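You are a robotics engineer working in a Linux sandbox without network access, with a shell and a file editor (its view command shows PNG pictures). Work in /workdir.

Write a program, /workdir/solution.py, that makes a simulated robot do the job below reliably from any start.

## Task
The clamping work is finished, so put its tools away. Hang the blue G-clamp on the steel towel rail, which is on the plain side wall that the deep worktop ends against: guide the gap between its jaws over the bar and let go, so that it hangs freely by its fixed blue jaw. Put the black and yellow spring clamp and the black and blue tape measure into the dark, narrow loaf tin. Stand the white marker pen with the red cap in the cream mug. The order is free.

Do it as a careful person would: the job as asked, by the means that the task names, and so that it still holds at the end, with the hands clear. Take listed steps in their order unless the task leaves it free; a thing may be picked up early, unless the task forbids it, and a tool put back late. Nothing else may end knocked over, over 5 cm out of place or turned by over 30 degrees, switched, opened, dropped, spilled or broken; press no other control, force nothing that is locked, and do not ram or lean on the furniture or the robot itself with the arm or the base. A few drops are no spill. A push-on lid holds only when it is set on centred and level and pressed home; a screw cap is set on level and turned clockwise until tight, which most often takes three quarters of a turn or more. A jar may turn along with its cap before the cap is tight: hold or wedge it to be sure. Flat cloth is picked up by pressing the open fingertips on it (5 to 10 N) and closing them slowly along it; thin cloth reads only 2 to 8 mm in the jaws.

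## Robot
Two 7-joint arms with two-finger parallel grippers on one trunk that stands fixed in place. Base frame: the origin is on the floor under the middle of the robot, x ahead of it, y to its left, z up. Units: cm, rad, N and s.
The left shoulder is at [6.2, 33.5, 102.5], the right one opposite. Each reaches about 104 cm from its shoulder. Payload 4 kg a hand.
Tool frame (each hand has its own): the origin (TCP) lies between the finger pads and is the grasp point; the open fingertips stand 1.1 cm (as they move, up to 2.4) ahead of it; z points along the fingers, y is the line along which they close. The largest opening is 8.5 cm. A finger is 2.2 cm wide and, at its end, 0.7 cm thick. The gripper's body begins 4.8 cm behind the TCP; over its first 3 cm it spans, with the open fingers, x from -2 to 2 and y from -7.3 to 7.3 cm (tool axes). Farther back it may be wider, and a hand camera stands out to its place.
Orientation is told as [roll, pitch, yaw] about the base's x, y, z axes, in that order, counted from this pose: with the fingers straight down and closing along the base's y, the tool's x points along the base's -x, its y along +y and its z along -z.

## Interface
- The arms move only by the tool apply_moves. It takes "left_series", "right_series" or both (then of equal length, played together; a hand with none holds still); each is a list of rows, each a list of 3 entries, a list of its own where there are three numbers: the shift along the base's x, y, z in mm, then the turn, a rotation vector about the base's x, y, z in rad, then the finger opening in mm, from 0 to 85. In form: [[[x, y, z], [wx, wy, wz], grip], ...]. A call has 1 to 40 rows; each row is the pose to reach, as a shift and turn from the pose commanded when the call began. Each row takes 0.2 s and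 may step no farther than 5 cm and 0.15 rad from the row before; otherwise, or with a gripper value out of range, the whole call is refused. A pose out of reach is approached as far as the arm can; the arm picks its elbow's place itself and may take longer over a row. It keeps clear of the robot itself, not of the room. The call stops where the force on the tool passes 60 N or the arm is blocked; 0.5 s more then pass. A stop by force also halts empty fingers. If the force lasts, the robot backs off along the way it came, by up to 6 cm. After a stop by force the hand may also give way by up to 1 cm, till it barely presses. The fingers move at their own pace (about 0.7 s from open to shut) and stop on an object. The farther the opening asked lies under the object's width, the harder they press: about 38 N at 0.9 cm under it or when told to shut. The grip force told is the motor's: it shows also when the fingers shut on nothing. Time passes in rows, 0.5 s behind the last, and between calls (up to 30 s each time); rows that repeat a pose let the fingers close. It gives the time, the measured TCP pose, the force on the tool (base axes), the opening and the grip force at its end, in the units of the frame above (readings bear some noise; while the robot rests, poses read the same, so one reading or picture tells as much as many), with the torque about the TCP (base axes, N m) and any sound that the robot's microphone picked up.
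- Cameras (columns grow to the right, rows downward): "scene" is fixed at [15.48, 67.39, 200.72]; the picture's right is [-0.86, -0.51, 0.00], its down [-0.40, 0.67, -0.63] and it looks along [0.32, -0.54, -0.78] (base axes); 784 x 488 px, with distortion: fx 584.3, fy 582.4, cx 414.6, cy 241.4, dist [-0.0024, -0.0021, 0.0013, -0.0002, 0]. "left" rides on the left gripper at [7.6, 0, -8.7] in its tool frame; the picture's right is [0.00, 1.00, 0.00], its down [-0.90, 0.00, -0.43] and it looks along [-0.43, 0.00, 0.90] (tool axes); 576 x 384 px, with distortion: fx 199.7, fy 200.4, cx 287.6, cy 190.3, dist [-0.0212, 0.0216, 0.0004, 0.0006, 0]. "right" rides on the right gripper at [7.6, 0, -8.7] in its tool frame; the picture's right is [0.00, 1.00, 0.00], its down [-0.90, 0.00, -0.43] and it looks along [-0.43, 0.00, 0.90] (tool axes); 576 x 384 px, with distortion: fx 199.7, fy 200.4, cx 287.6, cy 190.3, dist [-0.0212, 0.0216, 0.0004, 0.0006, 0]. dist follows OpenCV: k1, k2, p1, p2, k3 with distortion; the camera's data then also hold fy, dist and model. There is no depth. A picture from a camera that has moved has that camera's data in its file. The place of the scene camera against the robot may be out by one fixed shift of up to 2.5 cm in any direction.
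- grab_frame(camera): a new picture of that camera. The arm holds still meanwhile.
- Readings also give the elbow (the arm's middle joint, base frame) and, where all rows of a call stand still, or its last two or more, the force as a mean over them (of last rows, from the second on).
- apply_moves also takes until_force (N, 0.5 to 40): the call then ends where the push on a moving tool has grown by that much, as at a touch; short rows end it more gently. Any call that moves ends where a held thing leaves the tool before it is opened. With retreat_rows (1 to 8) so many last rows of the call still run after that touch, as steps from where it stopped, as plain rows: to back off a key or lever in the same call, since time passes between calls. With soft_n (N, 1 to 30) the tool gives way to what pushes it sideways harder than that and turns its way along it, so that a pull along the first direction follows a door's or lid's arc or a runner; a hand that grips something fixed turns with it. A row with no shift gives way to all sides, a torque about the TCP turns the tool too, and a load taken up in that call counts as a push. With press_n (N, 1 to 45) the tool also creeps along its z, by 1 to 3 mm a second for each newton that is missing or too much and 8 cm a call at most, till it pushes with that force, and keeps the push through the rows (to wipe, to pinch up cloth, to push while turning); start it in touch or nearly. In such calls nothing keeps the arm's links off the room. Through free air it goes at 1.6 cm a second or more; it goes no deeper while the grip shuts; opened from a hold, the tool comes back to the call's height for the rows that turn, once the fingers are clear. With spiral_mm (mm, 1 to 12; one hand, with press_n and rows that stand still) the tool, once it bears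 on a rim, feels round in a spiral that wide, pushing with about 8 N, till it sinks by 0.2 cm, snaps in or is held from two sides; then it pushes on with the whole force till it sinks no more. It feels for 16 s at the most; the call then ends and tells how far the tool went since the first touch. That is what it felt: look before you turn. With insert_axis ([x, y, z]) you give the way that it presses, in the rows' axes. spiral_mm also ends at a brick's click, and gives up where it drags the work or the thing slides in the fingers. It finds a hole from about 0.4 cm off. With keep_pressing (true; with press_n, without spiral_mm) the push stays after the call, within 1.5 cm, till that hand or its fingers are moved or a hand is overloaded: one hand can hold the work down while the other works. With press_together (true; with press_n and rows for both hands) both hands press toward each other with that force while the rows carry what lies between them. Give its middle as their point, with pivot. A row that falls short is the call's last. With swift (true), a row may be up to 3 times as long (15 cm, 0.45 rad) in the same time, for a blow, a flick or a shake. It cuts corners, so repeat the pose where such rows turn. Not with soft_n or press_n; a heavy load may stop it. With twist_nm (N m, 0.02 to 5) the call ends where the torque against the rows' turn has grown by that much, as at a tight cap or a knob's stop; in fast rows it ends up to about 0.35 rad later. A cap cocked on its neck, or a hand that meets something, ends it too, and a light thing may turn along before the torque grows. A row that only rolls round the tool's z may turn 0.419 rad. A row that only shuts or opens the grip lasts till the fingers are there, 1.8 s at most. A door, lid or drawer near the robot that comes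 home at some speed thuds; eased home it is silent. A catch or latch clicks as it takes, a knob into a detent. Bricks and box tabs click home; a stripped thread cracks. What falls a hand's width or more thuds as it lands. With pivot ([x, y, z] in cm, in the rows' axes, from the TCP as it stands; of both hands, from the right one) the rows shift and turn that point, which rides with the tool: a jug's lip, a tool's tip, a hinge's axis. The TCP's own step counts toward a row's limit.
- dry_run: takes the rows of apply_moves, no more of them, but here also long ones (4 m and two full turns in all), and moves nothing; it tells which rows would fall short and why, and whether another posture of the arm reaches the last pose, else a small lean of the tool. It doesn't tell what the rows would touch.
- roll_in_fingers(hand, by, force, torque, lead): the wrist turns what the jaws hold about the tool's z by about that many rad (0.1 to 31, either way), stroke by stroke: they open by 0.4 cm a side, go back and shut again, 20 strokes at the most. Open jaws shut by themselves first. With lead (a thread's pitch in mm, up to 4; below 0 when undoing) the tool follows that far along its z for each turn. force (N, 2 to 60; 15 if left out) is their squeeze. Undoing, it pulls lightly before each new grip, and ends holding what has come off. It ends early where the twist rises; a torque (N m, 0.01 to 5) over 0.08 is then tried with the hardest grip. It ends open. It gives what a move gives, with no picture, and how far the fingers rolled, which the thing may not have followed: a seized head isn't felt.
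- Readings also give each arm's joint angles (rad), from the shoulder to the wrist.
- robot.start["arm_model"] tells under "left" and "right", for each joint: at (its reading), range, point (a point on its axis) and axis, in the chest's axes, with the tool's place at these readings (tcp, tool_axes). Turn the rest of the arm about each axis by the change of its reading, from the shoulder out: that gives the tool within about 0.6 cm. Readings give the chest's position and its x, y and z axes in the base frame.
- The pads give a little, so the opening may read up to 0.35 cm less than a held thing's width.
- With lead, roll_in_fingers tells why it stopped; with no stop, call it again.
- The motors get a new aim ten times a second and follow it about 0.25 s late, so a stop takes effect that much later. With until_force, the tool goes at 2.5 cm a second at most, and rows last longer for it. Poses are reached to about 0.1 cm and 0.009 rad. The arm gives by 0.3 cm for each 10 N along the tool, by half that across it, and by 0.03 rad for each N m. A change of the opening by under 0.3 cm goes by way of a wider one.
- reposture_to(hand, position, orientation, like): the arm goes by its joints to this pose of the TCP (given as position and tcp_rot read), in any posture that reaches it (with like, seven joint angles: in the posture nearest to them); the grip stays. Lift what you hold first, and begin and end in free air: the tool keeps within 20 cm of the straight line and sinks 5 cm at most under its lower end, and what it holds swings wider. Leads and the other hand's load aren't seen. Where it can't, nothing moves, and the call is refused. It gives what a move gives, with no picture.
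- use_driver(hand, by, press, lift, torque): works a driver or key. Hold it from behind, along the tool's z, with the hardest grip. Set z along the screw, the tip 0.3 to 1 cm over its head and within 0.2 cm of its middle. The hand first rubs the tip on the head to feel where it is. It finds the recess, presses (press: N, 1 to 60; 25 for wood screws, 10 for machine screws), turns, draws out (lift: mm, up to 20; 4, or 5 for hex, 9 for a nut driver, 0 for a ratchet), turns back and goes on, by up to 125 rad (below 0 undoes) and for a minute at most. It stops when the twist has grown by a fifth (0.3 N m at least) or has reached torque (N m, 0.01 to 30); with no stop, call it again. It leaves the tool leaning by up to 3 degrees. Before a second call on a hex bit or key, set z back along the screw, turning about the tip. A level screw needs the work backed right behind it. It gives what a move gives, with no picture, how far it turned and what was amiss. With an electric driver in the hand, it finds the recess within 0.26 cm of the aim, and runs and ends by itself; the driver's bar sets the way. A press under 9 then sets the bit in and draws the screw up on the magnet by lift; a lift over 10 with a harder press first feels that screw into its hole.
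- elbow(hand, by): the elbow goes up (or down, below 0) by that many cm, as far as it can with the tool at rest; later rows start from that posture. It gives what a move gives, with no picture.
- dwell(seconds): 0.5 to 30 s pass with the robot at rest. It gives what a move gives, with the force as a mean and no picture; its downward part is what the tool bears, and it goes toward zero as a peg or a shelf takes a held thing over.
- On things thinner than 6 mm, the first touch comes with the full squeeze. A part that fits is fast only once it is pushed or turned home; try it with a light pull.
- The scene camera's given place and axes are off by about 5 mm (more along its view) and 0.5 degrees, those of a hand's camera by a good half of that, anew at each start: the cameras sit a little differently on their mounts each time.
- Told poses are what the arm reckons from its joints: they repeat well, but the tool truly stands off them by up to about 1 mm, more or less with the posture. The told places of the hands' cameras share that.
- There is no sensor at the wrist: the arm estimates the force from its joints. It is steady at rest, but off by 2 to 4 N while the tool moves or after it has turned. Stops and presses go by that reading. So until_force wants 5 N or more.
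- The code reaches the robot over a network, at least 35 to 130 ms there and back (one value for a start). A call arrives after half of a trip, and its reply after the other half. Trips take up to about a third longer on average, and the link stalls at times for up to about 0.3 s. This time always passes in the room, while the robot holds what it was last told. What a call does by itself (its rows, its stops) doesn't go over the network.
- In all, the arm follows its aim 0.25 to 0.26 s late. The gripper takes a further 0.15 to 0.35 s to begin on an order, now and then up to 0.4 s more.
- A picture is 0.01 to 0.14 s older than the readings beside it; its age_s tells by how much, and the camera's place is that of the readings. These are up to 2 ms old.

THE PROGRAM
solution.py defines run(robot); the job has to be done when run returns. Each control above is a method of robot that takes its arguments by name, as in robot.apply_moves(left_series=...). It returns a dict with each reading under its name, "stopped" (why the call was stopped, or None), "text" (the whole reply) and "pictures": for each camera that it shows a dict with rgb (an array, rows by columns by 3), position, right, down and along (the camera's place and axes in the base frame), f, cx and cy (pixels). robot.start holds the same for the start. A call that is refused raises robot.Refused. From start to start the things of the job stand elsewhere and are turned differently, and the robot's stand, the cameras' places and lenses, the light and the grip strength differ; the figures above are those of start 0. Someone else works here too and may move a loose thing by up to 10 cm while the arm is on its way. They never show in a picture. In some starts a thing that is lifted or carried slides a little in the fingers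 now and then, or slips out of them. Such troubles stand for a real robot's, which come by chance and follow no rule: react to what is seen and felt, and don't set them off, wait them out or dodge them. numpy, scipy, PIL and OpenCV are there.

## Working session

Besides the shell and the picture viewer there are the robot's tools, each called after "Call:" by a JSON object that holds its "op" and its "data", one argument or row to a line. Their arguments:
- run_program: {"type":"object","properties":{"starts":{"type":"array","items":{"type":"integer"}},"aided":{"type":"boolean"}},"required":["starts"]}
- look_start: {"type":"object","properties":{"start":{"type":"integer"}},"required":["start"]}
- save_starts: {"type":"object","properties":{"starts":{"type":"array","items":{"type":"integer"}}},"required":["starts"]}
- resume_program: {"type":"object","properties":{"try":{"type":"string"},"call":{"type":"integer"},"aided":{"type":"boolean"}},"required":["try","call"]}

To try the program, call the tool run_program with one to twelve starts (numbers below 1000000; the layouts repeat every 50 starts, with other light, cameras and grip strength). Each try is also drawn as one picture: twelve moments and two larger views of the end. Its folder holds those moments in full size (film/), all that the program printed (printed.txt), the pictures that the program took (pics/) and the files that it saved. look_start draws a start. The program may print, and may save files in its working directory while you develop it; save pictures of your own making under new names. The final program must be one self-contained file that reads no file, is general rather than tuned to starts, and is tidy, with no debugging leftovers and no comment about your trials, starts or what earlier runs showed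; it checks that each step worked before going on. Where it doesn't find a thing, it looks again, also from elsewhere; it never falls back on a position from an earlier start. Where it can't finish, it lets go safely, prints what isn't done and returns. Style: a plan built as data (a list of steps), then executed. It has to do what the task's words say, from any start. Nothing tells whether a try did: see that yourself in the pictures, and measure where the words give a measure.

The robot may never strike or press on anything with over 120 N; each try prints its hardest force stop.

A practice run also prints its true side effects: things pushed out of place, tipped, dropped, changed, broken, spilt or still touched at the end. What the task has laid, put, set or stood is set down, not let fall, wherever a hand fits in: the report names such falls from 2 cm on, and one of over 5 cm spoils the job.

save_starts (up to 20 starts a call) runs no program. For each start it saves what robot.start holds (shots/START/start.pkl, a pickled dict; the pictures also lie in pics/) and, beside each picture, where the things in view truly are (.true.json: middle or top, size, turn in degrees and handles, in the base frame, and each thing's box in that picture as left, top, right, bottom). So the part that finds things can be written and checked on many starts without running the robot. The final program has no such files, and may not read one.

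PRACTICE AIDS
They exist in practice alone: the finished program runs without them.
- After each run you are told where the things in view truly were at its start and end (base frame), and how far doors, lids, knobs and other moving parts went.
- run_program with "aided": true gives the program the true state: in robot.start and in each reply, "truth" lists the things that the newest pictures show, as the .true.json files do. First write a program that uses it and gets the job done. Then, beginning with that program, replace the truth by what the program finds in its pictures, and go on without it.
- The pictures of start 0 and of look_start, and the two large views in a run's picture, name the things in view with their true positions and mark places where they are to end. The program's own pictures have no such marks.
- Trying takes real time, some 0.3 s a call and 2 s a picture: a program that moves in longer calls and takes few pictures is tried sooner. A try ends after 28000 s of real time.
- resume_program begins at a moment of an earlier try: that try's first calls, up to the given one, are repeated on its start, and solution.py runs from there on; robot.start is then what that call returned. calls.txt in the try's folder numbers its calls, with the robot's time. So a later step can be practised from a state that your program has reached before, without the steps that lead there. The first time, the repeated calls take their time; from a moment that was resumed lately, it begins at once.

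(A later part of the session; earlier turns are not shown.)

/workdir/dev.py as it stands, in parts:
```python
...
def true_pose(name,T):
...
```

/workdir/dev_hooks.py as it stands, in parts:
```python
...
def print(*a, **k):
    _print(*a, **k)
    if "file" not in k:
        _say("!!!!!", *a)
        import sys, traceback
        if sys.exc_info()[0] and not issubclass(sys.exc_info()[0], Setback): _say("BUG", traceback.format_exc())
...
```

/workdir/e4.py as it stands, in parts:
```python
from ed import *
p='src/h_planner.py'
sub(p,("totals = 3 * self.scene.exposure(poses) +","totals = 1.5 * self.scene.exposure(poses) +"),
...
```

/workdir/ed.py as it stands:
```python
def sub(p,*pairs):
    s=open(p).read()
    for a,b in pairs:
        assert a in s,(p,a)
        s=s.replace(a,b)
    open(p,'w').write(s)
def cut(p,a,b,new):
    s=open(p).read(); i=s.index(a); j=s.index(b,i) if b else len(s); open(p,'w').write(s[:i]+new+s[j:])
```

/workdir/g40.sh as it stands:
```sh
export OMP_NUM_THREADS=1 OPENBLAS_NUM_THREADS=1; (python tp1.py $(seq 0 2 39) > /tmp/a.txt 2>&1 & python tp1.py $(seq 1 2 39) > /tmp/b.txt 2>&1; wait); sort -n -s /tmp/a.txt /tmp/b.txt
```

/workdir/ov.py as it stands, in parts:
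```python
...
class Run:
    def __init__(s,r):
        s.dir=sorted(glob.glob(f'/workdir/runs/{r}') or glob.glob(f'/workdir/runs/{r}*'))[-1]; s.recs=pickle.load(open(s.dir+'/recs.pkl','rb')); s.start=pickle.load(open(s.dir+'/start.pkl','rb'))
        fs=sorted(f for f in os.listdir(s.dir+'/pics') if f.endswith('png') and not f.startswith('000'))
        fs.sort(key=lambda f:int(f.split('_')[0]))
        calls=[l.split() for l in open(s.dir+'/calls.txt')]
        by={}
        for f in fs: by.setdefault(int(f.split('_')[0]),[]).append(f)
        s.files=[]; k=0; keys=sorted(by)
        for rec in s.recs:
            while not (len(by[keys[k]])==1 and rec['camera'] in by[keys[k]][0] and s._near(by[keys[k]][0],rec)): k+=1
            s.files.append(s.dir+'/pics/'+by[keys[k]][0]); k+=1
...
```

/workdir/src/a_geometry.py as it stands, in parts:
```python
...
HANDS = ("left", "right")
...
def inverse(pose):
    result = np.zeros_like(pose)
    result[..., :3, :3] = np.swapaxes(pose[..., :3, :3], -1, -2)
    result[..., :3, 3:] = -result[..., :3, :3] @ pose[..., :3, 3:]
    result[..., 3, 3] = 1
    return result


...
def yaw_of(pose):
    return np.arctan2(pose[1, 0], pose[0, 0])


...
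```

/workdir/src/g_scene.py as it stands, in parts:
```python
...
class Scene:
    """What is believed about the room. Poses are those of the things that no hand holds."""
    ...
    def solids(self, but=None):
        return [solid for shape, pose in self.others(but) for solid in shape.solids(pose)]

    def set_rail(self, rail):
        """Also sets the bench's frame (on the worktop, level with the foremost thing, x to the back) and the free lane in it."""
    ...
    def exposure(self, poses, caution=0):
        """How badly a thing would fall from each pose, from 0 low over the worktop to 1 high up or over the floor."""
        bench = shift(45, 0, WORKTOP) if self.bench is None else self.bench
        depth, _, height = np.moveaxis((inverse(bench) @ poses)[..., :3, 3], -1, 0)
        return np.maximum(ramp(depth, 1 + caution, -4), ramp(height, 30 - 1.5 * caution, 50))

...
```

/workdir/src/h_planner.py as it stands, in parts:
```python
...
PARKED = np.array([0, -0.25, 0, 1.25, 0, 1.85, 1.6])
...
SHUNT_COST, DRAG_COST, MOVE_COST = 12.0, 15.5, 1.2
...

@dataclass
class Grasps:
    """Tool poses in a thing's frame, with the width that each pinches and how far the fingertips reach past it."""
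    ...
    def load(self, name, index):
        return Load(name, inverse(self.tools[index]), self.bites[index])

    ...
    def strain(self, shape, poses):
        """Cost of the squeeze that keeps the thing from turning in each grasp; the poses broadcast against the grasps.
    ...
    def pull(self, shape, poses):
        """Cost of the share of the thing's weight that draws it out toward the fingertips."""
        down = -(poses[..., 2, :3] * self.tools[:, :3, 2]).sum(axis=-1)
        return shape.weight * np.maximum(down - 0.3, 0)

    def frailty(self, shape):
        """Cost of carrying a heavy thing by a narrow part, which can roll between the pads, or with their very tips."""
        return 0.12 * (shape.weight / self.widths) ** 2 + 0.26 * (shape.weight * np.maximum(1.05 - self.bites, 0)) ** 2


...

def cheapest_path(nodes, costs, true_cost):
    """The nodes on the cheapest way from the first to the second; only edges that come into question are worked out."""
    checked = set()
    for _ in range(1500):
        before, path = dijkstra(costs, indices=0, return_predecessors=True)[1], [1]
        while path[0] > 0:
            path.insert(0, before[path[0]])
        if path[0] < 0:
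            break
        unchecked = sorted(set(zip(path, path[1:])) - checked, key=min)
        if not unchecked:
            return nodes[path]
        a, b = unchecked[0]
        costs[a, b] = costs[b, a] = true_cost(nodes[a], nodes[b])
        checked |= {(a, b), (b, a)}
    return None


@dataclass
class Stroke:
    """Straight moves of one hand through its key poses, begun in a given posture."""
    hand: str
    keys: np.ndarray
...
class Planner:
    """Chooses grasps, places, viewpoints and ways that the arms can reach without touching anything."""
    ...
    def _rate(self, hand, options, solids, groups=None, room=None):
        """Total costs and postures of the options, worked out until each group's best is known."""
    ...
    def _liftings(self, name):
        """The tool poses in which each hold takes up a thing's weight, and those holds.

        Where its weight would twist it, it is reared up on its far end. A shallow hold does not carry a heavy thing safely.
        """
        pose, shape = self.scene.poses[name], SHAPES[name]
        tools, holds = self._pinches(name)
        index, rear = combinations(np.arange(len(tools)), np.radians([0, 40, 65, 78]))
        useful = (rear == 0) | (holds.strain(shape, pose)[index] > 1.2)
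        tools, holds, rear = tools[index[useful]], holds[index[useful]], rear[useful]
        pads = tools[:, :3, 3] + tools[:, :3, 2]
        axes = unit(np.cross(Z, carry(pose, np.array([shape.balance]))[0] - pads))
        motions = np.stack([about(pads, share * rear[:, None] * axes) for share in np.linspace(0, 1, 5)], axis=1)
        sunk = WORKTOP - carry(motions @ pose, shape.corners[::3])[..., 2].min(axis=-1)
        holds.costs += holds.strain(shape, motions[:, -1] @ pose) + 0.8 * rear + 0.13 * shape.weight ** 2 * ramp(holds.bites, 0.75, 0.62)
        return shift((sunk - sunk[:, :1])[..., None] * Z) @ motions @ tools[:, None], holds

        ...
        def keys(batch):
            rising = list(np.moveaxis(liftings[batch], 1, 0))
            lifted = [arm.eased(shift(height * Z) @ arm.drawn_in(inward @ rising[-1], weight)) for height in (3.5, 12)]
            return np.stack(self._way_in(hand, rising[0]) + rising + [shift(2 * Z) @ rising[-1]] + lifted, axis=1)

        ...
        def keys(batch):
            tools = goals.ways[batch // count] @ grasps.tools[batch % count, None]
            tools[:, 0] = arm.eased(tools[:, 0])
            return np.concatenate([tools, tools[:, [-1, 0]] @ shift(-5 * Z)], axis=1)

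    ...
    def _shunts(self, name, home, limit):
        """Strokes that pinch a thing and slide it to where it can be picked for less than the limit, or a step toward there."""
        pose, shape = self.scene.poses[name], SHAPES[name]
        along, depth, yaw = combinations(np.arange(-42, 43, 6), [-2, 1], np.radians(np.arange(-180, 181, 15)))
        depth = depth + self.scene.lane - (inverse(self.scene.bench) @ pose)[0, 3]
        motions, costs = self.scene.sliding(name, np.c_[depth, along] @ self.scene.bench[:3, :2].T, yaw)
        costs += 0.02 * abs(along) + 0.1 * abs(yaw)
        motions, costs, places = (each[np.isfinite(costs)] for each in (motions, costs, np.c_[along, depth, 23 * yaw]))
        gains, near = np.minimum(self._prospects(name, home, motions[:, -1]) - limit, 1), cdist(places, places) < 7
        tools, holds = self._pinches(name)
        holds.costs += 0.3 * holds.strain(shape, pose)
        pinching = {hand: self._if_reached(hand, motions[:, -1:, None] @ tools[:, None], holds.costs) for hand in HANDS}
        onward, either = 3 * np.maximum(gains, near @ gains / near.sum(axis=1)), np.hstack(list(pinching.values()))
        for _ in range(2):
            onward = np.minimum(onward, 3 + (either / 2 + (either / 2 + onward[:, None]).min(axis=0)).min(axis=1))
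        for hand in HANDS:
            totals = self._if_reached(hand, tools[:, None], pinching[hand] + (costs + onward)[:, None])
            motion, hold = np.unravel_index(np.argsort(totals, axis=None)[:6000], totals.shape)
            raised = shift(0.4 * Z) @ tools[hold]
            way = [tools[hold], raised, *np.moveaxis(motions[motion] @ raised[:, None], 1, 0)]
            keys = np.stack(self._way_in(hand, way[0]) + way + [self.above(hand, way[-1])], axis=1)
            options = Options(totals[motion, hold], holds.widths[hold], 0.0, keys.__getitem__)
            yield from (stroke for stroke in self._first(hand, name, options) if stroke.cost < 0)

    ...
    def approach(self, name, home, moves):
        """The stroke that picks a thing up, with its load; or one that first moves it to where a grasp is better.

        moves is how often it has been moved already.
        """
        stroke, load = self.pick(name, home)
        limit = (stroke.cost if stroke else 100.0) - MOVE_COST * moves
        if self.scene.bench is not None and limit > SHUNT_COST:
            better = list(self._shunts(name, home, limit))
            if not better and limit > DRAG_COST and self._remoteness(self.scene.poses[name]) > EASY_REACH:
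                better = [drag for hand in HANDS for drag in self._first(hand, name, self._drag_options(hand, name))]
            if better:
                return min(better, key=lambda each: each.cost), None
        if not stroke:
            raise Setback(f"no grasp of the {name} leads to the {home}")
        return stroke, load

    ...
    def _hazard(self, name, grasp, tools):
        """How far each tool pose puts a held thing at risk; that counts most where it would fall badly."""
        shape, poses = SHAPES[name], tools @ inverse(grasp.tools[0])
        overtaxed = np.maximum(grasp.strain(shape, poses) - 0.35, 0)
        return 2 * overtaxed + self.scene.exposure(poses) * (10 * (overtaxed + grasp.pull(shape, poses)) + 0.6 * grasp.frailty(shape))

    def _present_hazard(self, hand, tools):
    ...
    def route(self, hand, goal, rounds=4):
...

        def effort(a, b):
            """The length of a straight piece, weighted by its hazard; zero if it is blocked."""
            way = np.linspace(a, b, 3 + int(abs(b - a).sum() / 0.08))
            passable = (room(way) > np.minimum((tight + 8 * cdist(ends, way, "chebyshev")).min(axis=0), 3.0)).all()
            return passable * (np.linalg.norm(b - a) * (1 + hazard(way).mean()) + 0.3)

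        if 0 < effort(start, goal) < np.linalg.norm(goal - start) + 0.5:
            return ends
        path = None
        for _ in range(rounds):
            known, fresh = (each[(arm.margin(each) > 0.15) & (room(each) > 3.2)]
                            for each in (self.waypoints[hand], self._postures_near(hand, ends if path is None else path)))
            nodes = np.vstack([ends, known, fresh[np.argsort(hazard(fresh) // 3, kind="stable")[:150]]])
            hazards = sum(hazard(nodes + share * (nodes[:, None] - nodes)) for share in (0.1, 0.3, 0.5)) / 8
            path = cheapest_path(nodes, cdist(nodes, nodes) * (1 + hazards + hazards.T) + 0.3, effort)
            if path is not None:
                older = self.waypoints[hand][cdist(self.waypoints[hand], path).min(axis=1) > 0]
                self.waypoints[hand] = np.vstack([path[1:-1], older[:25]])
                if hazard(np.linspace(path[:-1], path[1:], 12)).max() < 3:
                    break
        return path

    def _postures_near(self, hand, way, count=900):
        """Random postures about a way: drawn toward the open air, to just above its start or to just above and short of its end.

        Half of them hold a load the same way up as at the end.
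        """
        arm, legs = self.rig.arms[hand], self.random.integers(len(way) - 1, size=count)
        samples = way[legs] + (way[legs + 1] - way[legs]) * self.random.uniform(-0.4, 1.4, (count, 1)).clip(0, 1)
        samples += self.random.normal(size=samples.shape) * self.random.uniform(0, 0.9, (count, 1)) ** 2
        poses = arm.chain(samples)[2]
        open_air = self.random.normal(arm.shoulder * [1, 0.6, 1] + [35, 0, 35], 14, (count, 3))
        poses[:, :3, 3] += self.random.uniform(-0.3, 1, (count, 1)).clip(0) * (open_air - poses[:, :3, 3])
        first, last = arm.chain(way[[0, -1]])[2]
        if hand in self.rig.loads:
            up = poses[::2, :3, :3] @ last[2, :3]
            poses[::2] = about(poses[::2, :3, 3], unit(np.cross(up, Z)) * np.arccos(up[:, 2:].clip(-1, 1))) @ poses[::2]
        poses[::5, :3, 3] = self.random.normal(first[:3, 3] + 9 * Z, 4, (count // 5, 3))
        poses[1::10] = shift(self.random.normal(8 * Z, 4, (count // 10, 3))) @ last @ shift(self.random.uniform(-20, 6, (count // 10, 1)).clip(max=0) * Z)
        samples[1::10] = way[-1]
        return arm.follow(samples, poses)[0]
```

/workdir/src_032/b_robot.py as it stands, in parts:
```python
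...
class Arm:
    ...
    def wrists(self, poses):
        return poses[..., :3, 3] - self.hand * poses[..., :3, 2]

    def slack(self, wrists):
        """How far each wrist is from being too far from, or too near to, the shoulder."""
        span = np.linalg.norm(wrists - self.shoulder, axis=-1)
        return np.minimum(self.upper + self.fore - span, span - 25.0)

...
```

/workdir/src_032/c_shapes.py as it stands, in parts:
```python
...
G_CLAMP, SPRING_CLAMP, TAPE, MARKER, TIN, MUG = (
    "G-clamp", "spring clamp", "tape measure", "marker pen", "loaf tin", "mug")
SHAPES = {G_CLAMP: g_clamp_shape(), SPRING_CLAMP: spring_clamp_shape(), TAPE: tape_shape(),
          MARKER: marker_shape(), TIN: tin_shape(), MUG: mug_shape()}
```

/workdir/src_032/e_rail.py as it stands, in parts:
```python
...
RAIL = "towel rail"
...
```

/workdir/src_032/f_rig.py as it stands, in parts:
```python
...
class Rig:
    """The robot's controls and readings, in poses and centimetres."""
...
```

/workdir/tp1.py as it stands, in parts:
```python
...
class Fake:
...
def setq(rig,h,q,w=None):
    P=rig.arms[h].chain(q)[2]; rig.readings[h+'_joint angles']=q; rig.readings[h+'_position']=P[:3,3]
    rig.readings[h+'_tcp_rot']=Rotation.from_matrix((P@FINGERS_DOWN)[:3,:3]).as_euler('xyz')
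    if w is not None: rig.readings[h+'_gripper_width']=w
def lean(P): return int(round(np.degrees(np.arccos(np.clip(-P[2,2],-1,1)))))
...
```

```bash
cd /workdir && cat > /tmp/p5.py <<'E'
import sys; sys.path.insert(0,'/workdir')
from ed import *
h='src/h_planner.py'
cut(h,"def cheapest_path(","@dataclass\nclass Stroke",'''def cheapest_path(nodes, costs, true_cost):
    """The nodes on a cheap way from the first to the second.

    Only edges that come into question are worked out, and the others count as ever dearer.
    """
    checked = np.zeros(costs.shape, bool)
    for caution in np.linspace(1, 5, 1500):
        before, path = dijkstra(np.where(checked, costs, caution * costs), indices=0, return_predecessors=True)[1], [1]
        while path[0] > 0:
            path.insert(0, before[path[0]])
        if path[0] < 0:
            break
        unchecked = [edge for edge in zip(path, path[1:]) if not checked[edge]]
        if not unchecked:
            return nodes[path]
        a, b = min(unchecked, key=min)
        costs[a, b] = costs[b, a] = true_cost(nodes[a], nodes[b])
        checked[a, b] = checked[b, a] = True
    return None


''')
sub(h,('''            path = cheapest_path(nodes, cdist(nodes, nodes) * (1 + hazards + hazards.T) + 0.3, effort)
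            if path is not None:
''','''            found = cheapest_path(nodes, cdist(nodes, nodes) * (1 + hazards + hazards.T) + 0.3, effort)
            if found is not None:
                path = found
'''),
("        return 2 * overtaxed + self.scene.exposure(poses) * (10 * (overtaxed + grasp.pull(shape, poses)) + 0.6 * grasp.frailty(shape))\n",
 "        falling = 10 * (overtaxed + grasp.pull(shape, poses)) + 0.6 * grasp.frailty(shape)\n        return overtaxed + 2 * overtaxed ** 2 + self.scene.exposure(poses) * falling\n"),
("        holds.costs += holds.strain(shape, motions[:, -1] @ pose) + 0.8 * rear + 0.13",
 "        strain = holds.strain(shape, motions[:, -1] @ pose)\n        holds.costs += strain + 2 * np.maximum(strain - 1.2, 0) + 0.8 * rear + 0.13"),
('''        onward, either = 3 * np.maximum(gains, near @ gains / near.sum(axis=1)), np.hstack(list(pinching.values()))
        for _ in range(2):
            onward = np.minimum(onward, 3 + (either / 2 + (either / 2 + onward[:, None]).min(axis=0)).min(axis=1))
''','''        onward, either = 3 * np.maximum(gains, near @ gains / near.sum(axis=1)), np.hstack(list(pinching.values())) / 2
        step = np.where(np.linalg.norm(places, axis=1) > 11, 3, np.inf)
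        for _ in range(2):
            onward = np.minimum(onward, step + (either + (either + onward[:, None]).min(axis=0)).min(axis=1))
'''))
E
python3 /tmp/p5.py && ONLY=G- bash g40.sh
```

```text
0 | G-:TURNr(w7.7 l24 c-28.8 7cm -59deg) R(-3.6,0 x) l42 r0 c9.8 rear78 b0.76 put l86 c6.3 sk-35 v4 20s | N9/1,d0.1,M0.0
1 | G-:TURNl(w2.3 l30 c-56.5 12cm -59deg) TURNl(w7.7 l24 c-14.9 7cm -90deg) R(-3.6,0 x) l42 r0 c7.5 rear78 b0.76 put l88 c4.4 sk12 v4 28s | N14/6,d0.0,M0.0
2 | G-:TURNr(w7.7 l36 c-14.2 6cm -134deg) R(-3.6,0 x) l18 r0 c9.0 rear78 b0.94 put l90 c5.5 sk12 v9 19s | N14/8,d0.1,M0.0
3 | G-:L(-3.6,0 x) l42 r0 c10.1 rear78 b0.76 put l86 c6.1 sk-35 v4 9s | N10/5,d0.1,M0.0
4 | G-:R(-3.6,0 x) l18 r0 c8.3 rear65 b0.94 put l89 c4.6 sk0 v9 11s | N13/7,d0.2,M0.0
5 | G-:TURNl(w7.7 l24 c-26.2 12cm 0deg) TURNl(w7.7 l0 c-23.2 2cm 164deg) R(-3.6,0 x) l30 r0 c6.8 rear78 b0.84 put l88 c4.0 sk0 v4 35s | N14/1,d0.0,M0.0
6 | G-:TURNl(w7.7 l0 c-21.8 8cm 179deg) R(-3.6,0 x) l18 r0 c7.7 rear78 b0.94 put l87 c5.0 sk0 v5 25s | N14/4,d0.1,M0.0
7 | G-:L(-3.6,0 x) l18 r0 c9.2 rear78 b0.94 put l87 c5.6 sk-35 v1 11s | N9/8,d0.1,M0.0
8 | G-:L(-3.6,0 x) l42 r0 c9.7 rear78 b0.76 put l87 c6.1 sk-25 v4 12s | N9/9,d0.1,M0.0
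9 | G-:R(-3.6,0 x) l30 r0 c8.4 rear78 b0.84 put l89 c4.7 sk12 v4 11s | N12/2,d0.0,M1.5
10 | G-:L(-3.6,0 x) l42 r0 c12.0 rear65 b0.76 >R(-1.1,1 y) e0.0(8,25) put l76 c3.7 sk35 v5 12s | N18/0,d0.0,M0.0 N5/4,d0.3,M0.0
11 | G-:R(-3.6,0 x) l30 r0 c7.2 rear78 b0.84 put l88 c4.4 sk0 v3 8s | N13/5,d0.2,M0.0
12 | G-:R(-3.6,0 x) l6 r0 c7.1 rear78 b1.04 put l87 c4.6 sk-12 v6 8s | N11/9,d0.2,M0.0
13 | G-:TURNr(w7.7 l36 c-39.4 11cm -29deg) TURNl(w7.7 l12 c-25.3 1cm -59deg) R(-3.6,0 x) l30 r0 c6.6 rear78 b0.84 put l88 c3.8 sk0 v4 29s | N13/6,d0.0,M0.2
14 | G-:TURNr(w7.7 l0 c-10.3 5cm -105deg) L(-3.6,0 x) l18 r0 c10.4 rear78 b0.94 >R(-0.7,1 y) e0.0(5,30) put l88 c3.5 sk25 v5 32s | N5/0,d0.0,M0.0 N11/3,d0.3,M0.0
15 | G-:L(-3.6,0 x) l30 r0 c7.6 rear78 b0.84 put l87 c4.3 sk-25 v3 10s | N11/4,d0.1,M0.0
16 | G-:TURNr(w7.7 l0 c-12.5 1cm -105deg) L(-3.6,0 x) l42 r0 c9.8 rear78 b0.76 put l86 c6.3 sk-35 v5 29s | N9/9,d0.1,M0.0
17 | G-:R(-3.6,0 x) l42 r0 c7.5 rear78 b0.76 put l88 c4.3 sk0 v7 9s | N12/1,d0.1,M0.3
18 | G-:TURNl(w7.7 l0 c-21.1 7cm 135deg) R(-3.6,0 x) l30 r0 c8.5 rear78 b0.84 put l89 c4.7 sk12 v4 25s | N12/6,d0.0,M1.4
19 | G-:TURNr(w7.7 l0 c-17.8 6cm 59deg) L(-3.6,0 x) l6 r0 c10.2 rear78 b1.04 >R(-0.7,1 y) e0.0(2,26) put l88 c3.4 sk25 v5 31s | N4/0,d0.0,M0.0 N11/2,d0.1,M0.0
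20 | G-:TURNl(w7.7 l36 c-5.5 12cm -30deg) R(-3.6,0 x) l42 r0 c7.4 rear78 b0.76 put l88 c4.1 sk0 v3 20s | N14/7,d0.0,M0.0
21 | G-:R(-3.6,0 x) l6 r0 c7.3 rear78 b1.04 put l89 c3.5 sk-12 v3 7s | N9/8,d0.1,M0.0
22 | G-:R(-3.6,0 x) l30 r0 c8.1 rear78 b0.84 put l89 c4.8 sk12 v9 10s | N12/8,d0.2,M0.0
23 | G-:TURNr(w7.7 l0 c-10.2 10cm -164deg) L(-3.6,0 x) l30 r0 c10.5 rear78 b0.84 >R(0.4,1 y) e0.0(3,28) put l88 c3.5 sk35 v5 37s | N6/0,d0.0,M0.0 N5/1,d0.1,M0.0
24 | G-:TURNl(w7.7 l0 c-21.2 5cm 150deg) R(-3.6,0 x) l42 r0 c8.6 rear78 b0.76 put l87 c5.0 sk-25 v5 24s | N14/2,d0.1,M0.0
25 | G-:R(-3.6,0 x) l30 r0 c8.4 rear78 b0.84 put l87 c5.5 sk12 v5 10s | N11/6,d0.3,M0.2
26 | G-:L(-3.6,0 x) l42 r0 c11.7 rear78 b0.76 >R(-0.2,1 y) e0.0(5,26) put l88 c3.8 sk35 v5 15s | N6/0,d0.0,M0.0 N2/2,d0.3,M0.0
27 | G-:L(-3.6,0 x) l6 r0 c10.8 rear78 b1.04 >R(0.4,1 y) e0.2(2,33) put l88 c3.9 sk35 v6 14s | N13/0,d0.0,M0.0 N1/1,d0.2,M0.0
28 | G-:L(-3.6,0 x) l42 r0 c8.4 rear78 b0.76 put l87 c4.9 sk-12 v7 20s | N10/10,d0.2,M0.0
29 | G-:L(-3.6,0 x) l18 r0 c10.7 rear78 b0.94 >R(0.8,1 y) e0.0(2,28) put l96 c3.7 sk25 v5 20s | N7/0,d0.0,M0.0 N4/1,d0.0,M0.0
30 | G-:R(-3.6,0 x) l18 r0 c7.6 rear78 b0.94 put l89 c3.8 sk0 v3 7s | N10/6,d0.0,M0.0
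31 | G-:TURNl(w7.7 l36 c-35.1 5cm -45deg) R(-3.6,0 x) l30 r0 c6.6 rear78 b0.84 put l88 c3.8 sk0 v5 19s | N14/4,d0.1,M0.0
32 | G-:R(-3.6,0 x) l6 r0 c7.9 rear78 b1.04 put l89 c3.9 sk-12 v4 8s | N11/7,d0.0,M0.0
33 | G-:TURNl(w7.7 l36 c-30.2 9cm -14deg) TURNl(w7.7 l12 c-20.7 0cm -29deg) TURNl(w7.7 l12 c-13.2 0cm 29deg) TURNl(w2.2 l12 c-16.6 11cm -44deg) R(-3.6,0 x) l42 r0 c7.5 rear78 b0.76 put l88 c4.2 sk0 v4 55s | N9/9,d0.0,M0.0
34 | G-:L(-3.6,0 x) l30 r0 c11.4 rear78 b0.84 >R(0.4,1 y) e0.6(-2,24) put l88 c4.2 sk35 v5 14s | N7/6,d0.0,M0.0 N1/1,d0.3,M0.3
35 | G-:R(-3.6,0 x) l42 r0 c8.6 rear78 b0.76 put l87 c5.0 sk-25 v5 10s | N13/1,d0.1,M0.0
36 | G-:L(-3.6,0 x) l42 r0 c11.0 rear78 b0.76 >R(-0.2,1 y) e0.2(9,33) put l88 c3.6 sk35 v4 12s | N7/0,d0.0,M0.0 N3/2,d0.2,M0.0
37 | G-:R(-3.6,0 x) l42 r0 c7.7 rear78 b0.76 put l88 c4.3 sk0 v6 7s | N10/8,d0.0,M1.0
38 | G-:TURNl(w7.7 l0 c-21.5 8cm 149deg) L(-3.6,0 x) l30 r0 c7.8 rear78 b0.84 put l87 c4.6 sk-25 v4 28s | N10/9,d0.1,M0.0
39 | G-:TURNl(w7.7 l12 c-23.2 2cm 89deg) L(-3.6,0 x) l42 r0 c9.0 rear78 b0.76 put l87 c5.4 sk-25 v3 21s | N14/6,d0.2,M0.0
```

```bash
cd /workdir && cat > tsh2.py <<'E'
from tp1 import *
s=33
d,T=load(s); rig=Rig(Fake(d)); sc=Scene(); name=G_CLAMP
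sc.poses={n:true_pose(n,T) for n in SHAPES if true_pose(n,T) is not None}
sc.taken_from=dict(sc.poses); sc.last_seen=dict(sc.poses); sc.set_rail(true_pose('towel rail',T)); pl=Planner(rig,sc)
for n in (SPRING_CLAMP,TAPE,MARKER): del sc.poses[n]
for h in HANDS: setq(rig,h,PARKED)
f=pl._first
def first(hand,name,o):
    t,p=pl._rate(hand,o,sc.solids(name)); K=o.keys(np.arange(len(o.costs)))
    print(hand,np.isfinite(o.costs).sum(),np.isfinite(t).sum(),'best',t.min())
    seen=set()
    for i in np.argsort(o.costs)[:3000]:
        M=K[i,-2]@inverse(K[i,2]); key=(*(inverse(sc.bench)@M@sc.poses[name])[:2,3].round(0),int(round(np.degrees(yaw_of(M)))))
        if key in seen or not np.isfinite(o.costs[i]): continue
        seen.add(key); print('  ',*key,'c%.1f t%.1f l%d w%.1f'%(o.costs[i],t[i],lean(K[i,2]),o.widths[i]),'slack',rig.arms[hand].slack(rig.arms[hand].wrists(K[i])).round(0))
        if len(seen)>8: break
    return f(hand,name,o)
pl._first=first
for k in range(2):
    st,G=pl.approach(name,RAIL,k); M=st.keys[-2]@inverse(st.keys[2]); M[2,3]=0; sc.poses[name]=M@sc.poses[name]; print('->',(inverse(sc.bench)@sc.poses[name])[:2,3],np.degrees(yaw_of(M)),st.cost)
E
python3 tsh2.py
```

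```text
left 2386 224 best -30.151993567568656
   5.0 64.0 -60 c-33.0 tinf l36 w7.7 slack [ 4.  3.  2.  2.  8. 13. 17. 20. 22. 17.]
   6.0 53.0 -15 c-30.9 t-29.9 l36 w7.7 slack [ 4.  3.  2.  2.  4.  6.  9. 11. 13.  9.]
   6.0 52.0 -30 c-30.8 t-29.8 l36 w7.7 slack [ 4.  3.  2.  2.  5.  7. 10. 12. 15. 11.]
   5.0 52.0 -45 c-30.8 t-29.5 l36 w7.7 slack [ 4.  3.  2.  2.  5.  8. 11. 13. 15. 11.]
   5.0 52.0 -60 c-30.7 t-29.3 l36 w7.7 slack [ 4.  3.  2.  2.  6.  9. 11. 13. 13.  9.]
   6.0 59.0 -15 c-30.7 t-29.7 l36 w7.7 slack [ 4.  3.  2.  2.  5.  9. 12. 15. 18. 14.]
   6.0 58.0 -30 c-30.6 t-29.8 l36 w7.7 slack [ 4.  3.  2.  2.  6. 10. 13. 17. 20. 15.]
   5.0 58.0 -45 c-30.5 t-29.3 l36 w7.7 slack [ 4.  3.  2.  2.  6. 10. 14. 17. 19. 15.]
   9.0 46.0 -30 c-30.5 t-29.5 l36 w7.7 slack [4. 3. 2. 2. 3. 5. 6. 7. 8. 4.]
right 986 123 best -27.037619517042206
   6.0 53.0 -15 c-27.8 t-27.0 l48 w2.2 slack [3. 5. 2. 2. 4. 5. 7. 8. 9. 6.]
   6.0 52.0 -30 c-27.8 tinf l48 w2.2 slack [3. 5. 2. 2. 4. 5. 5. 6. 5. 3.]
   6.0 59.0 -15 c-27.6 t-26.8 l48 w2.2 slack [3. 5. 2. 2. 4. 6. 7. 8. 9. 6.]
   6.0 58.0 -30 c-27.6 t-26.8 l48 w2.2 slack [3. 5. 2. 2. 4. 5. 6. 6. 5. 4.]
   9.0 46.0 -30 c-27.5 t-26.7 l48 w2.2 slack [3. 5. 2. 2. 3. 3. 3. 3. 2. 4.]
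   6.0 59.0 0 c-27.4 tinf l48 w2.2 slack [ 3.  5.  2.  2.  4.  6.  8. 10. 12.  8.]
   9.0 52.0 -30 c-27.3 tinf l48 w2.2 slack [3. 5. 2. 2. 3. 4. 4. 3. 3. 3.]
   6.0 46.0 -30 c-27.3 t-26.5 l48 w2.2 slack [3. 5. 2. 2. 3. 4. 5. 5. 5. 4.]
   6.0 53.0 15 c-27.2 t-26.4 l48 w2.2 slack [ 3.  5.  2.  2.  4.  6.  7.  9. 10.  7.]
-> [ 5.63 52.73] -14.999999999958789 -30.151993567568656
left 6000 172 best -20.747880258823848
   5.0 64.0 -45 c-24.0 tinf l12 w7.7 slack [ 3.  1.  2.  2.  4.  6.  8. 10. 11.  7.]
   5.0 64.0 -60 c-22.6 tinf l12 w7.7 slack [ 3.  1.  2.  2.  4.  6.  8.  9. 10.  6.]
   5.0 52.0 -30 c-21.8 t-20.7 l12 w7.7 slack [3. 1. 2. 2. 2. 2. 2. 2. 2. 4.]
   5.0 52.0 -45 c-21.7 t-20.7 l12 w7.7 slack [3. 1. 2. 2. 2. 2. 2. 2. 2. 3.]
   5.0 58.0 -30 c-21.5 t-20.4 l12 w7.7 slack [3. 1. 2. 2. 3. 4. 5. 6. 7. 3.]
   5.0 52.0 -60 c-21.4 t-20.0 l12 w7.7 slack [3. 1. 2. 2. 2. 2. 2. 2. 1. 3.]
   5.0 64.0 -30 c-20.9 tinf l12 w7.7 slack [ 3.  1.  2.  2.  4.  6.  8. 10. 12.  7.]
   9.0 53.0 30 c-20.7 t-19.8 l24 w7.7 slack [3. 8. 7. 7. 6. 5. 4. 3. 2. 3.]
   5.0 58.0 -45 c-20.6 t-19.6 l12 w7.7 slack [3. 1. 2. 2. 3. 4. 5. 6. 7. 4.]
right 2044 186 best -17.204792321043826
   6.0 53.0 30 c-18.0 t-17.2 l36 w7.7 slack [3. 4. 3. 3. 3. 3. 3. 3. 3. 3.]
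   9.0 53.0 30 c-17.7 t-16.7 l36 w2.2 slack [4. 5. 4. 4. 4. 4. 3. 2. 1. 3.]
   6.0 59.0 30 c-17.3 t-16.1 l36 w7.7 slack [3. 4. 3. 3. 3. 4. 4. 4. 4. 4.]
   9.0 59.0 30 c-16.7 t-15.8 l36 w2.2 slack [4. 5. 4. 4. 4. 4. 4. 3. 3. 3.]
   6.0 41.0 0 c-16.7 t-15.8 l36 w2.2 slack [4. 5. 4. 4. 4. 3. 3. 2. 2. 3.]
   5.0 54.0 45 c-16.6 t-15.7 l36 w2.2 slack [4. 5. 4. 4. 5. 5. 4. 3. 2. 3.]
   8.0 54.0 45 c-16.1 tinf l48 w2.2 slack [ 6. 12.  9.  9. 10. 10.  9.  7.  5.  3.]
   9.0 41.0 0 c-16.0 tinf l48 w2.2 slack [ 6. 12.  9.  9.  8.  8.  7.  6.  4.  3.]
   9.0 40.0 -15 c-16.0 t-14.9 l48 w2.2 slack [ 6. 12.  9.  9.  8.  6.  5.  3.  2.  3.]
-> [ 5.4  52.21] -29.999999999952927 -20.747880258823848
```

```bash
cd /workdir && cat > /tmp/p6.py <<'E'
import sys; sys.path.insert(0,'/workdir')
from ed import *
h='src/h_planner.py'
sub(h,("near @ gains / near.sum(axis=1))","near @ gains / near.sum(axis=1).max(initial=1))"),
("> 11, 3, np.inf)","> 11, 4, np.inf)"),
("limit = (stroke.cost if stroke else 100.0) - MOVE_COST * moves","limit = (stroke.cost if stroke else np.inf) - MOVE_COST * moves"),
("list(self._shunts(name, home, limit))","list(self._shunts(name, home, min(limit, 18)))"))
E
python3 /tmp/p6.py && ONLY=G- bash g40.sh | cut -c1-200 | grep TURN; ONLY=G- JIT=8 SEED=1 bash g40.sh | cut -c1-220
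```

```text
0 | G-:TURNr(w7.7 l24 c-21.7 7cm -59deg) R(-3.6,0 x) l42 r0 c9.8 rear78 b0.76 put l86 c6.3 sk-35 v4 21s | N9/1,d0.1,M0.0
1 | G-:TURNl(w2.3 l30 c-16.3 12cm -44deg) TURNl(w7.7 l24 c-10.7 7cm -105deg) R(-3.6,0 x) l42 r0 c7.5 rear78 b0.76 put l88 c4.4 sk12 v4 31s | N14/6,d0.0,M0.0
2 | G-:TURNr(w7.7 l36 c-14.2 6cm -134deg) R(-3.6,0 x) l18 r0 c9.0 rear78 b0.94 put l90 c5.5 sk12 v9 24s | N14/8,d0.1,M0.0
5 | G-:TURNl(w7.7 l24 c-23.9 12cm -75deg) TURNl(w7.7 l0 c-15.5 2cm -119deg) R(-3.6,0 x) l30 r0 c6.8 rear78 b0.84 put l88 c4.0 sk0 v4 38s | N14/2,d0.0,M0.2
6 | G-:TURNl(w7.7 l0 c-21.1 4cm -165deg) R(-3.6,0 x) l30 r0 c8.3 rear78 b0.84 put l87 c5.4 sk12 v6 32s | N12/3,d0.2,M0.0
13 | G-:TURNr(w2.2 l36 c-25.1 6cm -74deg) R(-3.6,0 x) l30 r0 c6.6 rear78 b0.84 put l88 c3.8 sk0 v3 20s | N12/6,d0.3,M0.0
14 | G-:TURNr(w7.7 l0 c-8.3 11cm -60deg) L(-3.6,0 x) l18 r0 c10.5 rear78 b0.94 >R(-0.7,1 y) e0.0(3,25) put l88 c3.5 sk25 v6 34s | N6/0,d0.0,M0.0 N12/1,d0.1,M0.0
16 | G-:TURNr(w7.7 l0 c-12.3 0cm -30deg) L(-3.6,0 x) l42 r0 c9.7 rear78 b0.76 put l87 c5.9 sk-25 v3 31s | N12/1,d0.1,M0.0
18 | G-:TURNl(w7.7 l0 c-21.1 7cm 135deg) R(-3.6,0 x) l30 r0 c8.5 rear78 b0.84 put l89 c4.7 sk12 v4 33s | N12/6,d0.0,M1.4
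19 | G-:TURNr(w7.7 l0 c-17.8 0cm 59deg) L(-3.6,0 x) l18 r0 c10.4 rear78 b0.94 >R(-0.7,1 y) e0.0(6,27) put l88 c3.5 sk25 v5 38s | N7/0,d0.0,M0.0 N12/1,d0.1,M0.0
23 | G-:TURNr(w7.7 l0 c-9.0 10cm -164deg) L(-3.6,0 x) l30 r0 c10.5 rear78 b0.84 >R(0.4,1 y) e0.0(3,28) put l88 c3.5 sk35 v5 44s | N6/0,d0.0,M0.0 N5/1,d0.1,M0.0
24 | G-:TURNl(w7.7 l0 c-21.2 2cm 60deg) L(-3.6,0 x) l42 r0 c8.9 rear78 b0.76 put l87 c5.6 sk-25 v5 29s | N11/2,d0.1,M0.0
31 | G-:TURNl(w7.7 l36 c-30.5 5cm -45deg) R(-3.6,0 x) l30 r0 c6.6 rear78 b0.84 put l88 c3.8 sk0 v5 24s | N14/4,d0.1,M0.0
33 | G-:TURNl(w7.7 l36 c-11.8 9cm -74deg) R(-3.6,0 x) l42 r0 c7.5 rear78 b0.76 put l88 c4.1 sk0 v4 23s | N10/9,d0.0,M0.0
38 | G-:TURNl(w7.7 l0 c-21.5 8cm 149deg) L(-3.6,0 x) l30 r0 c7.8 rear78 b0.84 put l87 c4.6 sk-25 v4 34s | N10/9,d0.1,M0.0
39 | G-:TURNl(w7.7 l12 c-23.2 2cm 89deg) L(-3.6,0 x) l42 r0 c9.0 rear78 b0.76 put l87 c5.4 sk-25 v3 24s | N14/6,d0.2,M0.0
Still running in the background as job /tmp/bash_jobs.1000/93e6b72280ca (pid 12836).
```

```bash
cd /workdir && tail -n +17 /tmp/bash_jobs.1000/93e6b72280ca/stdout | sed 's/rear78 //; s/ r0//; s/(-3.6,-\?0 x)/arm/g' | cut -c1-200
```

```text
0 | G-:TURNr(w2.3 l30 c-20.1 5cm 44deg) Rarm l42 c9.7 b0.76 put l86 c6.4 sk-35 v3 27s | N11/8,d0.3,M0.0
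1 | G-:TURNl(w2.3 l42 c-16.2 14cm 14deg) Larm l18 c11.0 b0.94 >R(-0.2,1 y) e0.1(4,31) put l88 c4.1 sk35 v4 24s | N6/0,d0.0,M0.0 N3/2,d0.2,M0.1
2 | G-:Rarm l42 c9.9 b0.76 put l86 c6.6 sk-35 v3 6s | N12/9,d0.2,M0.0
3 | G-:TURNr(w7.7 l0 c-13.5 11cm -45deg) Larm l42 c9.5 b0.76 put l87 c6.0 sk-25 v4 34s | N11/1,d0.1,M0.0
4 | G-:TURNr(w7.7 l0 c-29.9 8cm -120deg) Rarm l6 c7.5 b1.04 put l89 c3.8 sk-12 v3 29s | N9/8,d0.0,M0.0
5 | G-:TURNl(w2.3 l30 c-26.5 12cm 119deg) Rarm l30 c6.8 b0.84 put l88 c4.1 sk0 v4 26s | N10/6,d0.0,M0.0
6 | G-:TURNl(w7.7 l0 c-21.6 12cm 164deg) Rarm l30 c8.2 b0.84 put l87 c5.5 sk12 v3 29s | N9/9,d0.1,M0.0
7 | G-:Larm l30 c8.5 b0.84 put l87 c5.1 sk-25 v7 18s | N13/3,d0.1,M0.0
8 | G-:TURNl(w7.7 l12 c-22.2 8cm -165deg) Rarm l30 c8.2 b0.84 put l87 c5.4 sk12 v6 33s | N11/7,d0.2,M0.0
9 | G-:Rarm l42 c9.3 b0.76 put l87 c5.4 sk-25 v4 14s | N15/7,d0.2,M0.0
10 | G-:TURNl(w2.3 l18 c-13.0 8cm 29deg) TURNl(w7.7 l12 c-13.7 0cm 30deg) TURNl(w7.7 l12 c-15.2 0cm 30deg) TURNl(w7.7 l0 c-16.1 2cm 165deg) Rarm l30 c6.8 b0.84 put l88 c4.1 sk0 v4 61s | N9/7,d0.0,M0.0
11 | G-:TURNl(w7.7 l12 c-27.8 11cm -44deg) Rarm l18 c6.7 b0.94 put l87 c3.9 sk0 v6 33s | N12/5,d0.1,M0.0
12 | G-:Rarm l18 c7.3 b0.94 put l87 c4.6 sk0 v6 8s | N12/3,d0.1,M0.0
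13 | G-:DRAGl(w-2.0 l44 c5.5 16cm 0deg) TURNl(w2.3 l18 c-20.7 3cm -59deg) TURNl(w7.7 l24 c-11.6 7cm -75deg) Rarm l42 c7.5 b0.76 put l88 c4.3 sk0 v3 42s | N12/7,d0.0,M0.0
14 | G-:TURNr(w7.7 l0 c-10.4 16cm -149deg) Larm l18 c10.4 b0.94 >R(-0.7,1 y) e0.0(6,25) put l88 c3.5 sk25 v5 36s | N6/0,d0.0,M0.0 N12/1,d0.1,M0.0
15 | G-:Larm l30 c8.1 b0.84 put l87 c4.6 sk-25 v4 11s | N11/8,d0.1,M0.0
16 | G-:Larm l42 c9.5 b0.76 put l86 c5.9 sk-35 v3 11s | N12/1,d0.1,M0.0
17 | G-:TURNl(w2.2 l48 c-23.7 18cm -45deg) Rarm l30 c6.6 b0.84 put l88 c3.8 sk0 v4 20s | N13/6,d0.1,M0.0
18 | G-:TURNl(w7.7 l0 c-22.8 6cm 120deg) Rarm l42 c9.0 b0.76 put l87 c5.3 sk-25 v3 20s | N14/7,d0.1,M0.0
19 | G-:TURNl(w7.7 l24 c-8.9 10cm 104deg) Larm l30 c10.5 b0.84 >R(-0.7,1 y) e0.0(7,28) put l88 c3.5 sk25 v4 31s | N7/0,d0.0,M0.0 N10/2,d0.2,M0.0
20 | G-:DRAGl(w-2.0 l43 c6.1 18cm 0deg) DRAGl(w-2.0 l27 c4.3 9cm 0deg) L(2.7,4 y) l24 c21.9 b0.41 >Rarm e0.0(4,21) put l87 c4.2 sk25 v5 39s | N6/0,d0.0,M0.0 N10/1,d0.1,M0.4
21 | G-:TURNr(w7.7 l0 c-19.7 0cm 105deg) Rarm l6 c7.2 b1.04 put l87 c4.7 sk-12 v5 22s | N10/4,d0.1,M0.0
22 | G-:Rarm l18 c8.0 b0.94 put l89 c4.0 sk0 v5 10s | N14/6,d0.1,M0.0
23 | G-:TURNr(w7.7 l0 c-8.9 16cm 165deg) Larm l42 c10.7 b0.76 >R(0.4,1 y) e0.0(6,30) put l88 c3.4 sk35 v3 31s | N6/0,d0.0,M0.0 N4/1,d0.3,M0.0
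24 | G-:TURNl(w7.7 l12 c-23.4 5cm 104deg) Larm l42 c8.8 b0.76 put l87 c5.5 sk-25 v3 20s | N12/5,d0.1,M0.0
25 | G-:TURNl(w7.7 l12 c-22.4 5cm 164deg) Rarm l30 c8.5 b0.84 put l87 c5.4 sk12 v5 25s | N11/7,d0.1,M0.2
26 | G-:Larm l30 c11.1 b0.84 >R(-0.2,1 y) e0.0(4,28) put l88 c3.9 sk35 v3 11s | N6/0,d0.0,M0.0 N2/2,d0.3,M0.0
27 | G-:TURNl(w2.3 l6 c-14.6 6cm -120deg) Rarm l42 c9.0 b0.76 put l87 c5.4 sk-25 v5 21s | N13/5,d0.2,M0.0
28 | G-:Larm l6 c10.8 b1.04 >R(-0.2,1 y) e1.0(-30,34) put l82 c4.8 sk35 FAIL route 100s | N7/5,d0.1,M0.0 N3/3,d0.3,M0.0
29 | G-:Larm l6 c10.9 rear65 b1.04 >R(0.8,1 y) e0.0(4,25) put l96 c3.7 sk25 v7 19s | N13/0,d0.0,M0.0 N4/2,d0.2,M0.0
30 | G-:Rarm l6 c7.2 b1.04 put l89 c3.6 sk-12 v4 5s | N9/5,d0.0,M0.0
31 | G-:TURNl(w2.3 l42 c-28.0 11cm 74deg) Rarm l30 c6.6 b0.84 put l88 c3.8 sk0 v4 19s | N10/6,d0.2,M0.0
32 | G-:Rarm l6 c7.8 b1.04 put l89 c4.1 sk-12 v6 5s | N12/1,d0.0,M0.0
33 | G-:DRAGl(w-2.0 l43 c5.4 17cm 0deg) L(0.7,1 y) l24 c18.7 b0.41 >Rarm e0.4(0,30) put l87 c5.2 sk35 v3 32s | N6/0,d0.0,M0.4 N8/6,d0.2,M0.1
34 | G-:TURNl(w7.7 l36 c-16.4 11cm 104deg) Larm l30 c11.3 b0.84 >R(0.4,1 y) e0.0(3,28) put l88 c4.2 sk35 v7 20s | N6/0,d0.0,M0.0 N1/1,d0.3,M0.0
35 | G-:Larm l6 c11.1 b1.04 >R(0.4,1 y) e1.0(-28,22) put l88 c4.2 sk35 v7 9s | N8/4,d0.0,M0.0 N1/1,d0.3,M0.0
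36 | G-:Larm l18 c10.7 b0.94 >R(0.4,1 y) e0.1(2,31) put l88 c3.7 sk35 v4 6s | N9/0,d0.0,M0.0 N1/1,d0.2,M0.0
37 | G-:TURNr(w2.2 l48 c-22.4 11cm -74deg) Rarm l42 c7.6 b0.76 put l88 c4.3 sk0 v3 12s | N13/8,d0.0,M0.0
38 | G-:Larm l6 c10.7 b1.04 >R(0.4,1 y) e1.0(-25,31) put l88 c4.1 sk35 v8 12s | N7/7,d0.2,M0.0 N2/2,d0.3,M0.0
39 | G-:Larm l6 c11.0 b1.04 >R(-0.2,1 y) e1.0(-10,33) put l88 c4.4 sk35 v5 9s | N9/9,d0.1,M0.0 N2/1,d0.1,M0.0
```

```bash
cd /workdir && cat > /tmp/p7.py <<'E'
import sys; sys.path.insert(0,'/workdir')
from ed import *
h='src/h_planner.py'
sub(h,("def cheapest_path(nodes, costs, true_cost):","def cheapest_path(nodes, costs, true_cost, familiar):"),
("Only edges that come into question are worked out, and the others count as ever dearer.","Only edges that come into question are worked out. The others count as ever dearer, except among the first, familiar nodes."),
('''    checked = np.zeros(costs.shape, bool)
    for caution in np.linspace(1, 5, 1500):
        before, path = dijkstra(np.where(checked, costs, caution * costs), indices=0, return_predecessors=True)[1], [1]
''','''    checked, strange = np.zeros(costs.shape, bool), np.indices(costs.shape).max(axis=0) >= familiar
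    for caution in np.linspace(0, 4, 1500):
        before, path = dijkstra(costs * (1 + caution * (strange & ~checked)), indices=0, return_predecessors=True)[1], [1]
'''),
("+ 0.3, effort)","+ 0.3, effort, 2 + len(known))"),
("np.vstack([path[1:-1], older[:25]])","np.vstack([path, older[:35]])"),
("            return ends\n","            self._remember(hand, ends)\n            return ends\n"),
('''                older = self.waypoints[hand][cdist(self.waypoints[hand], path).min(axis=1) > 0]
                self.waypoints[hand] = np.vstack([path, older[:35]])
''','''                self._remember(hand, path)
'''),
('''    def _postures_near(self''','''    def _remember(self, hand, path):
        """Keeps the postures of a free way for later searches."""
        older = self.waypoints[hand][cdist(self.waypoints[hand], path).min(axis=1) > 0.05]
        self.waypoints[hand] = np.vstack([path, older[:35]])

    def _postures_near(self'''))
E
python3 /tmp/p7.py && ONLY=G- JIT=8 SEED=1 python3 tp1.py 28 22 2
```

```text
28 | G-:L(-3.6,0 x) l6 r0 c10.8 rear78 b1.04 >R(-0.2,1 y) e1.0(-30,34) put l82 c4.8 sk35 v7 47s | N7/5,d0.1,M0.0 N3/3,d0.3,M0.0
22 | G-:R(-3.6,0 x) l18 r0 c8.0 rear78 b0.94 put l89 c4.0 sk0 v5 6s | N14/6,d0.1,M0.0
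2 | G-:R(-3.6,0 x) l42 r0 c9.9 rear78 b0.76 put l86 c6.6 sk-35 v3 4s | N12/9,d0.2,M0.0
```

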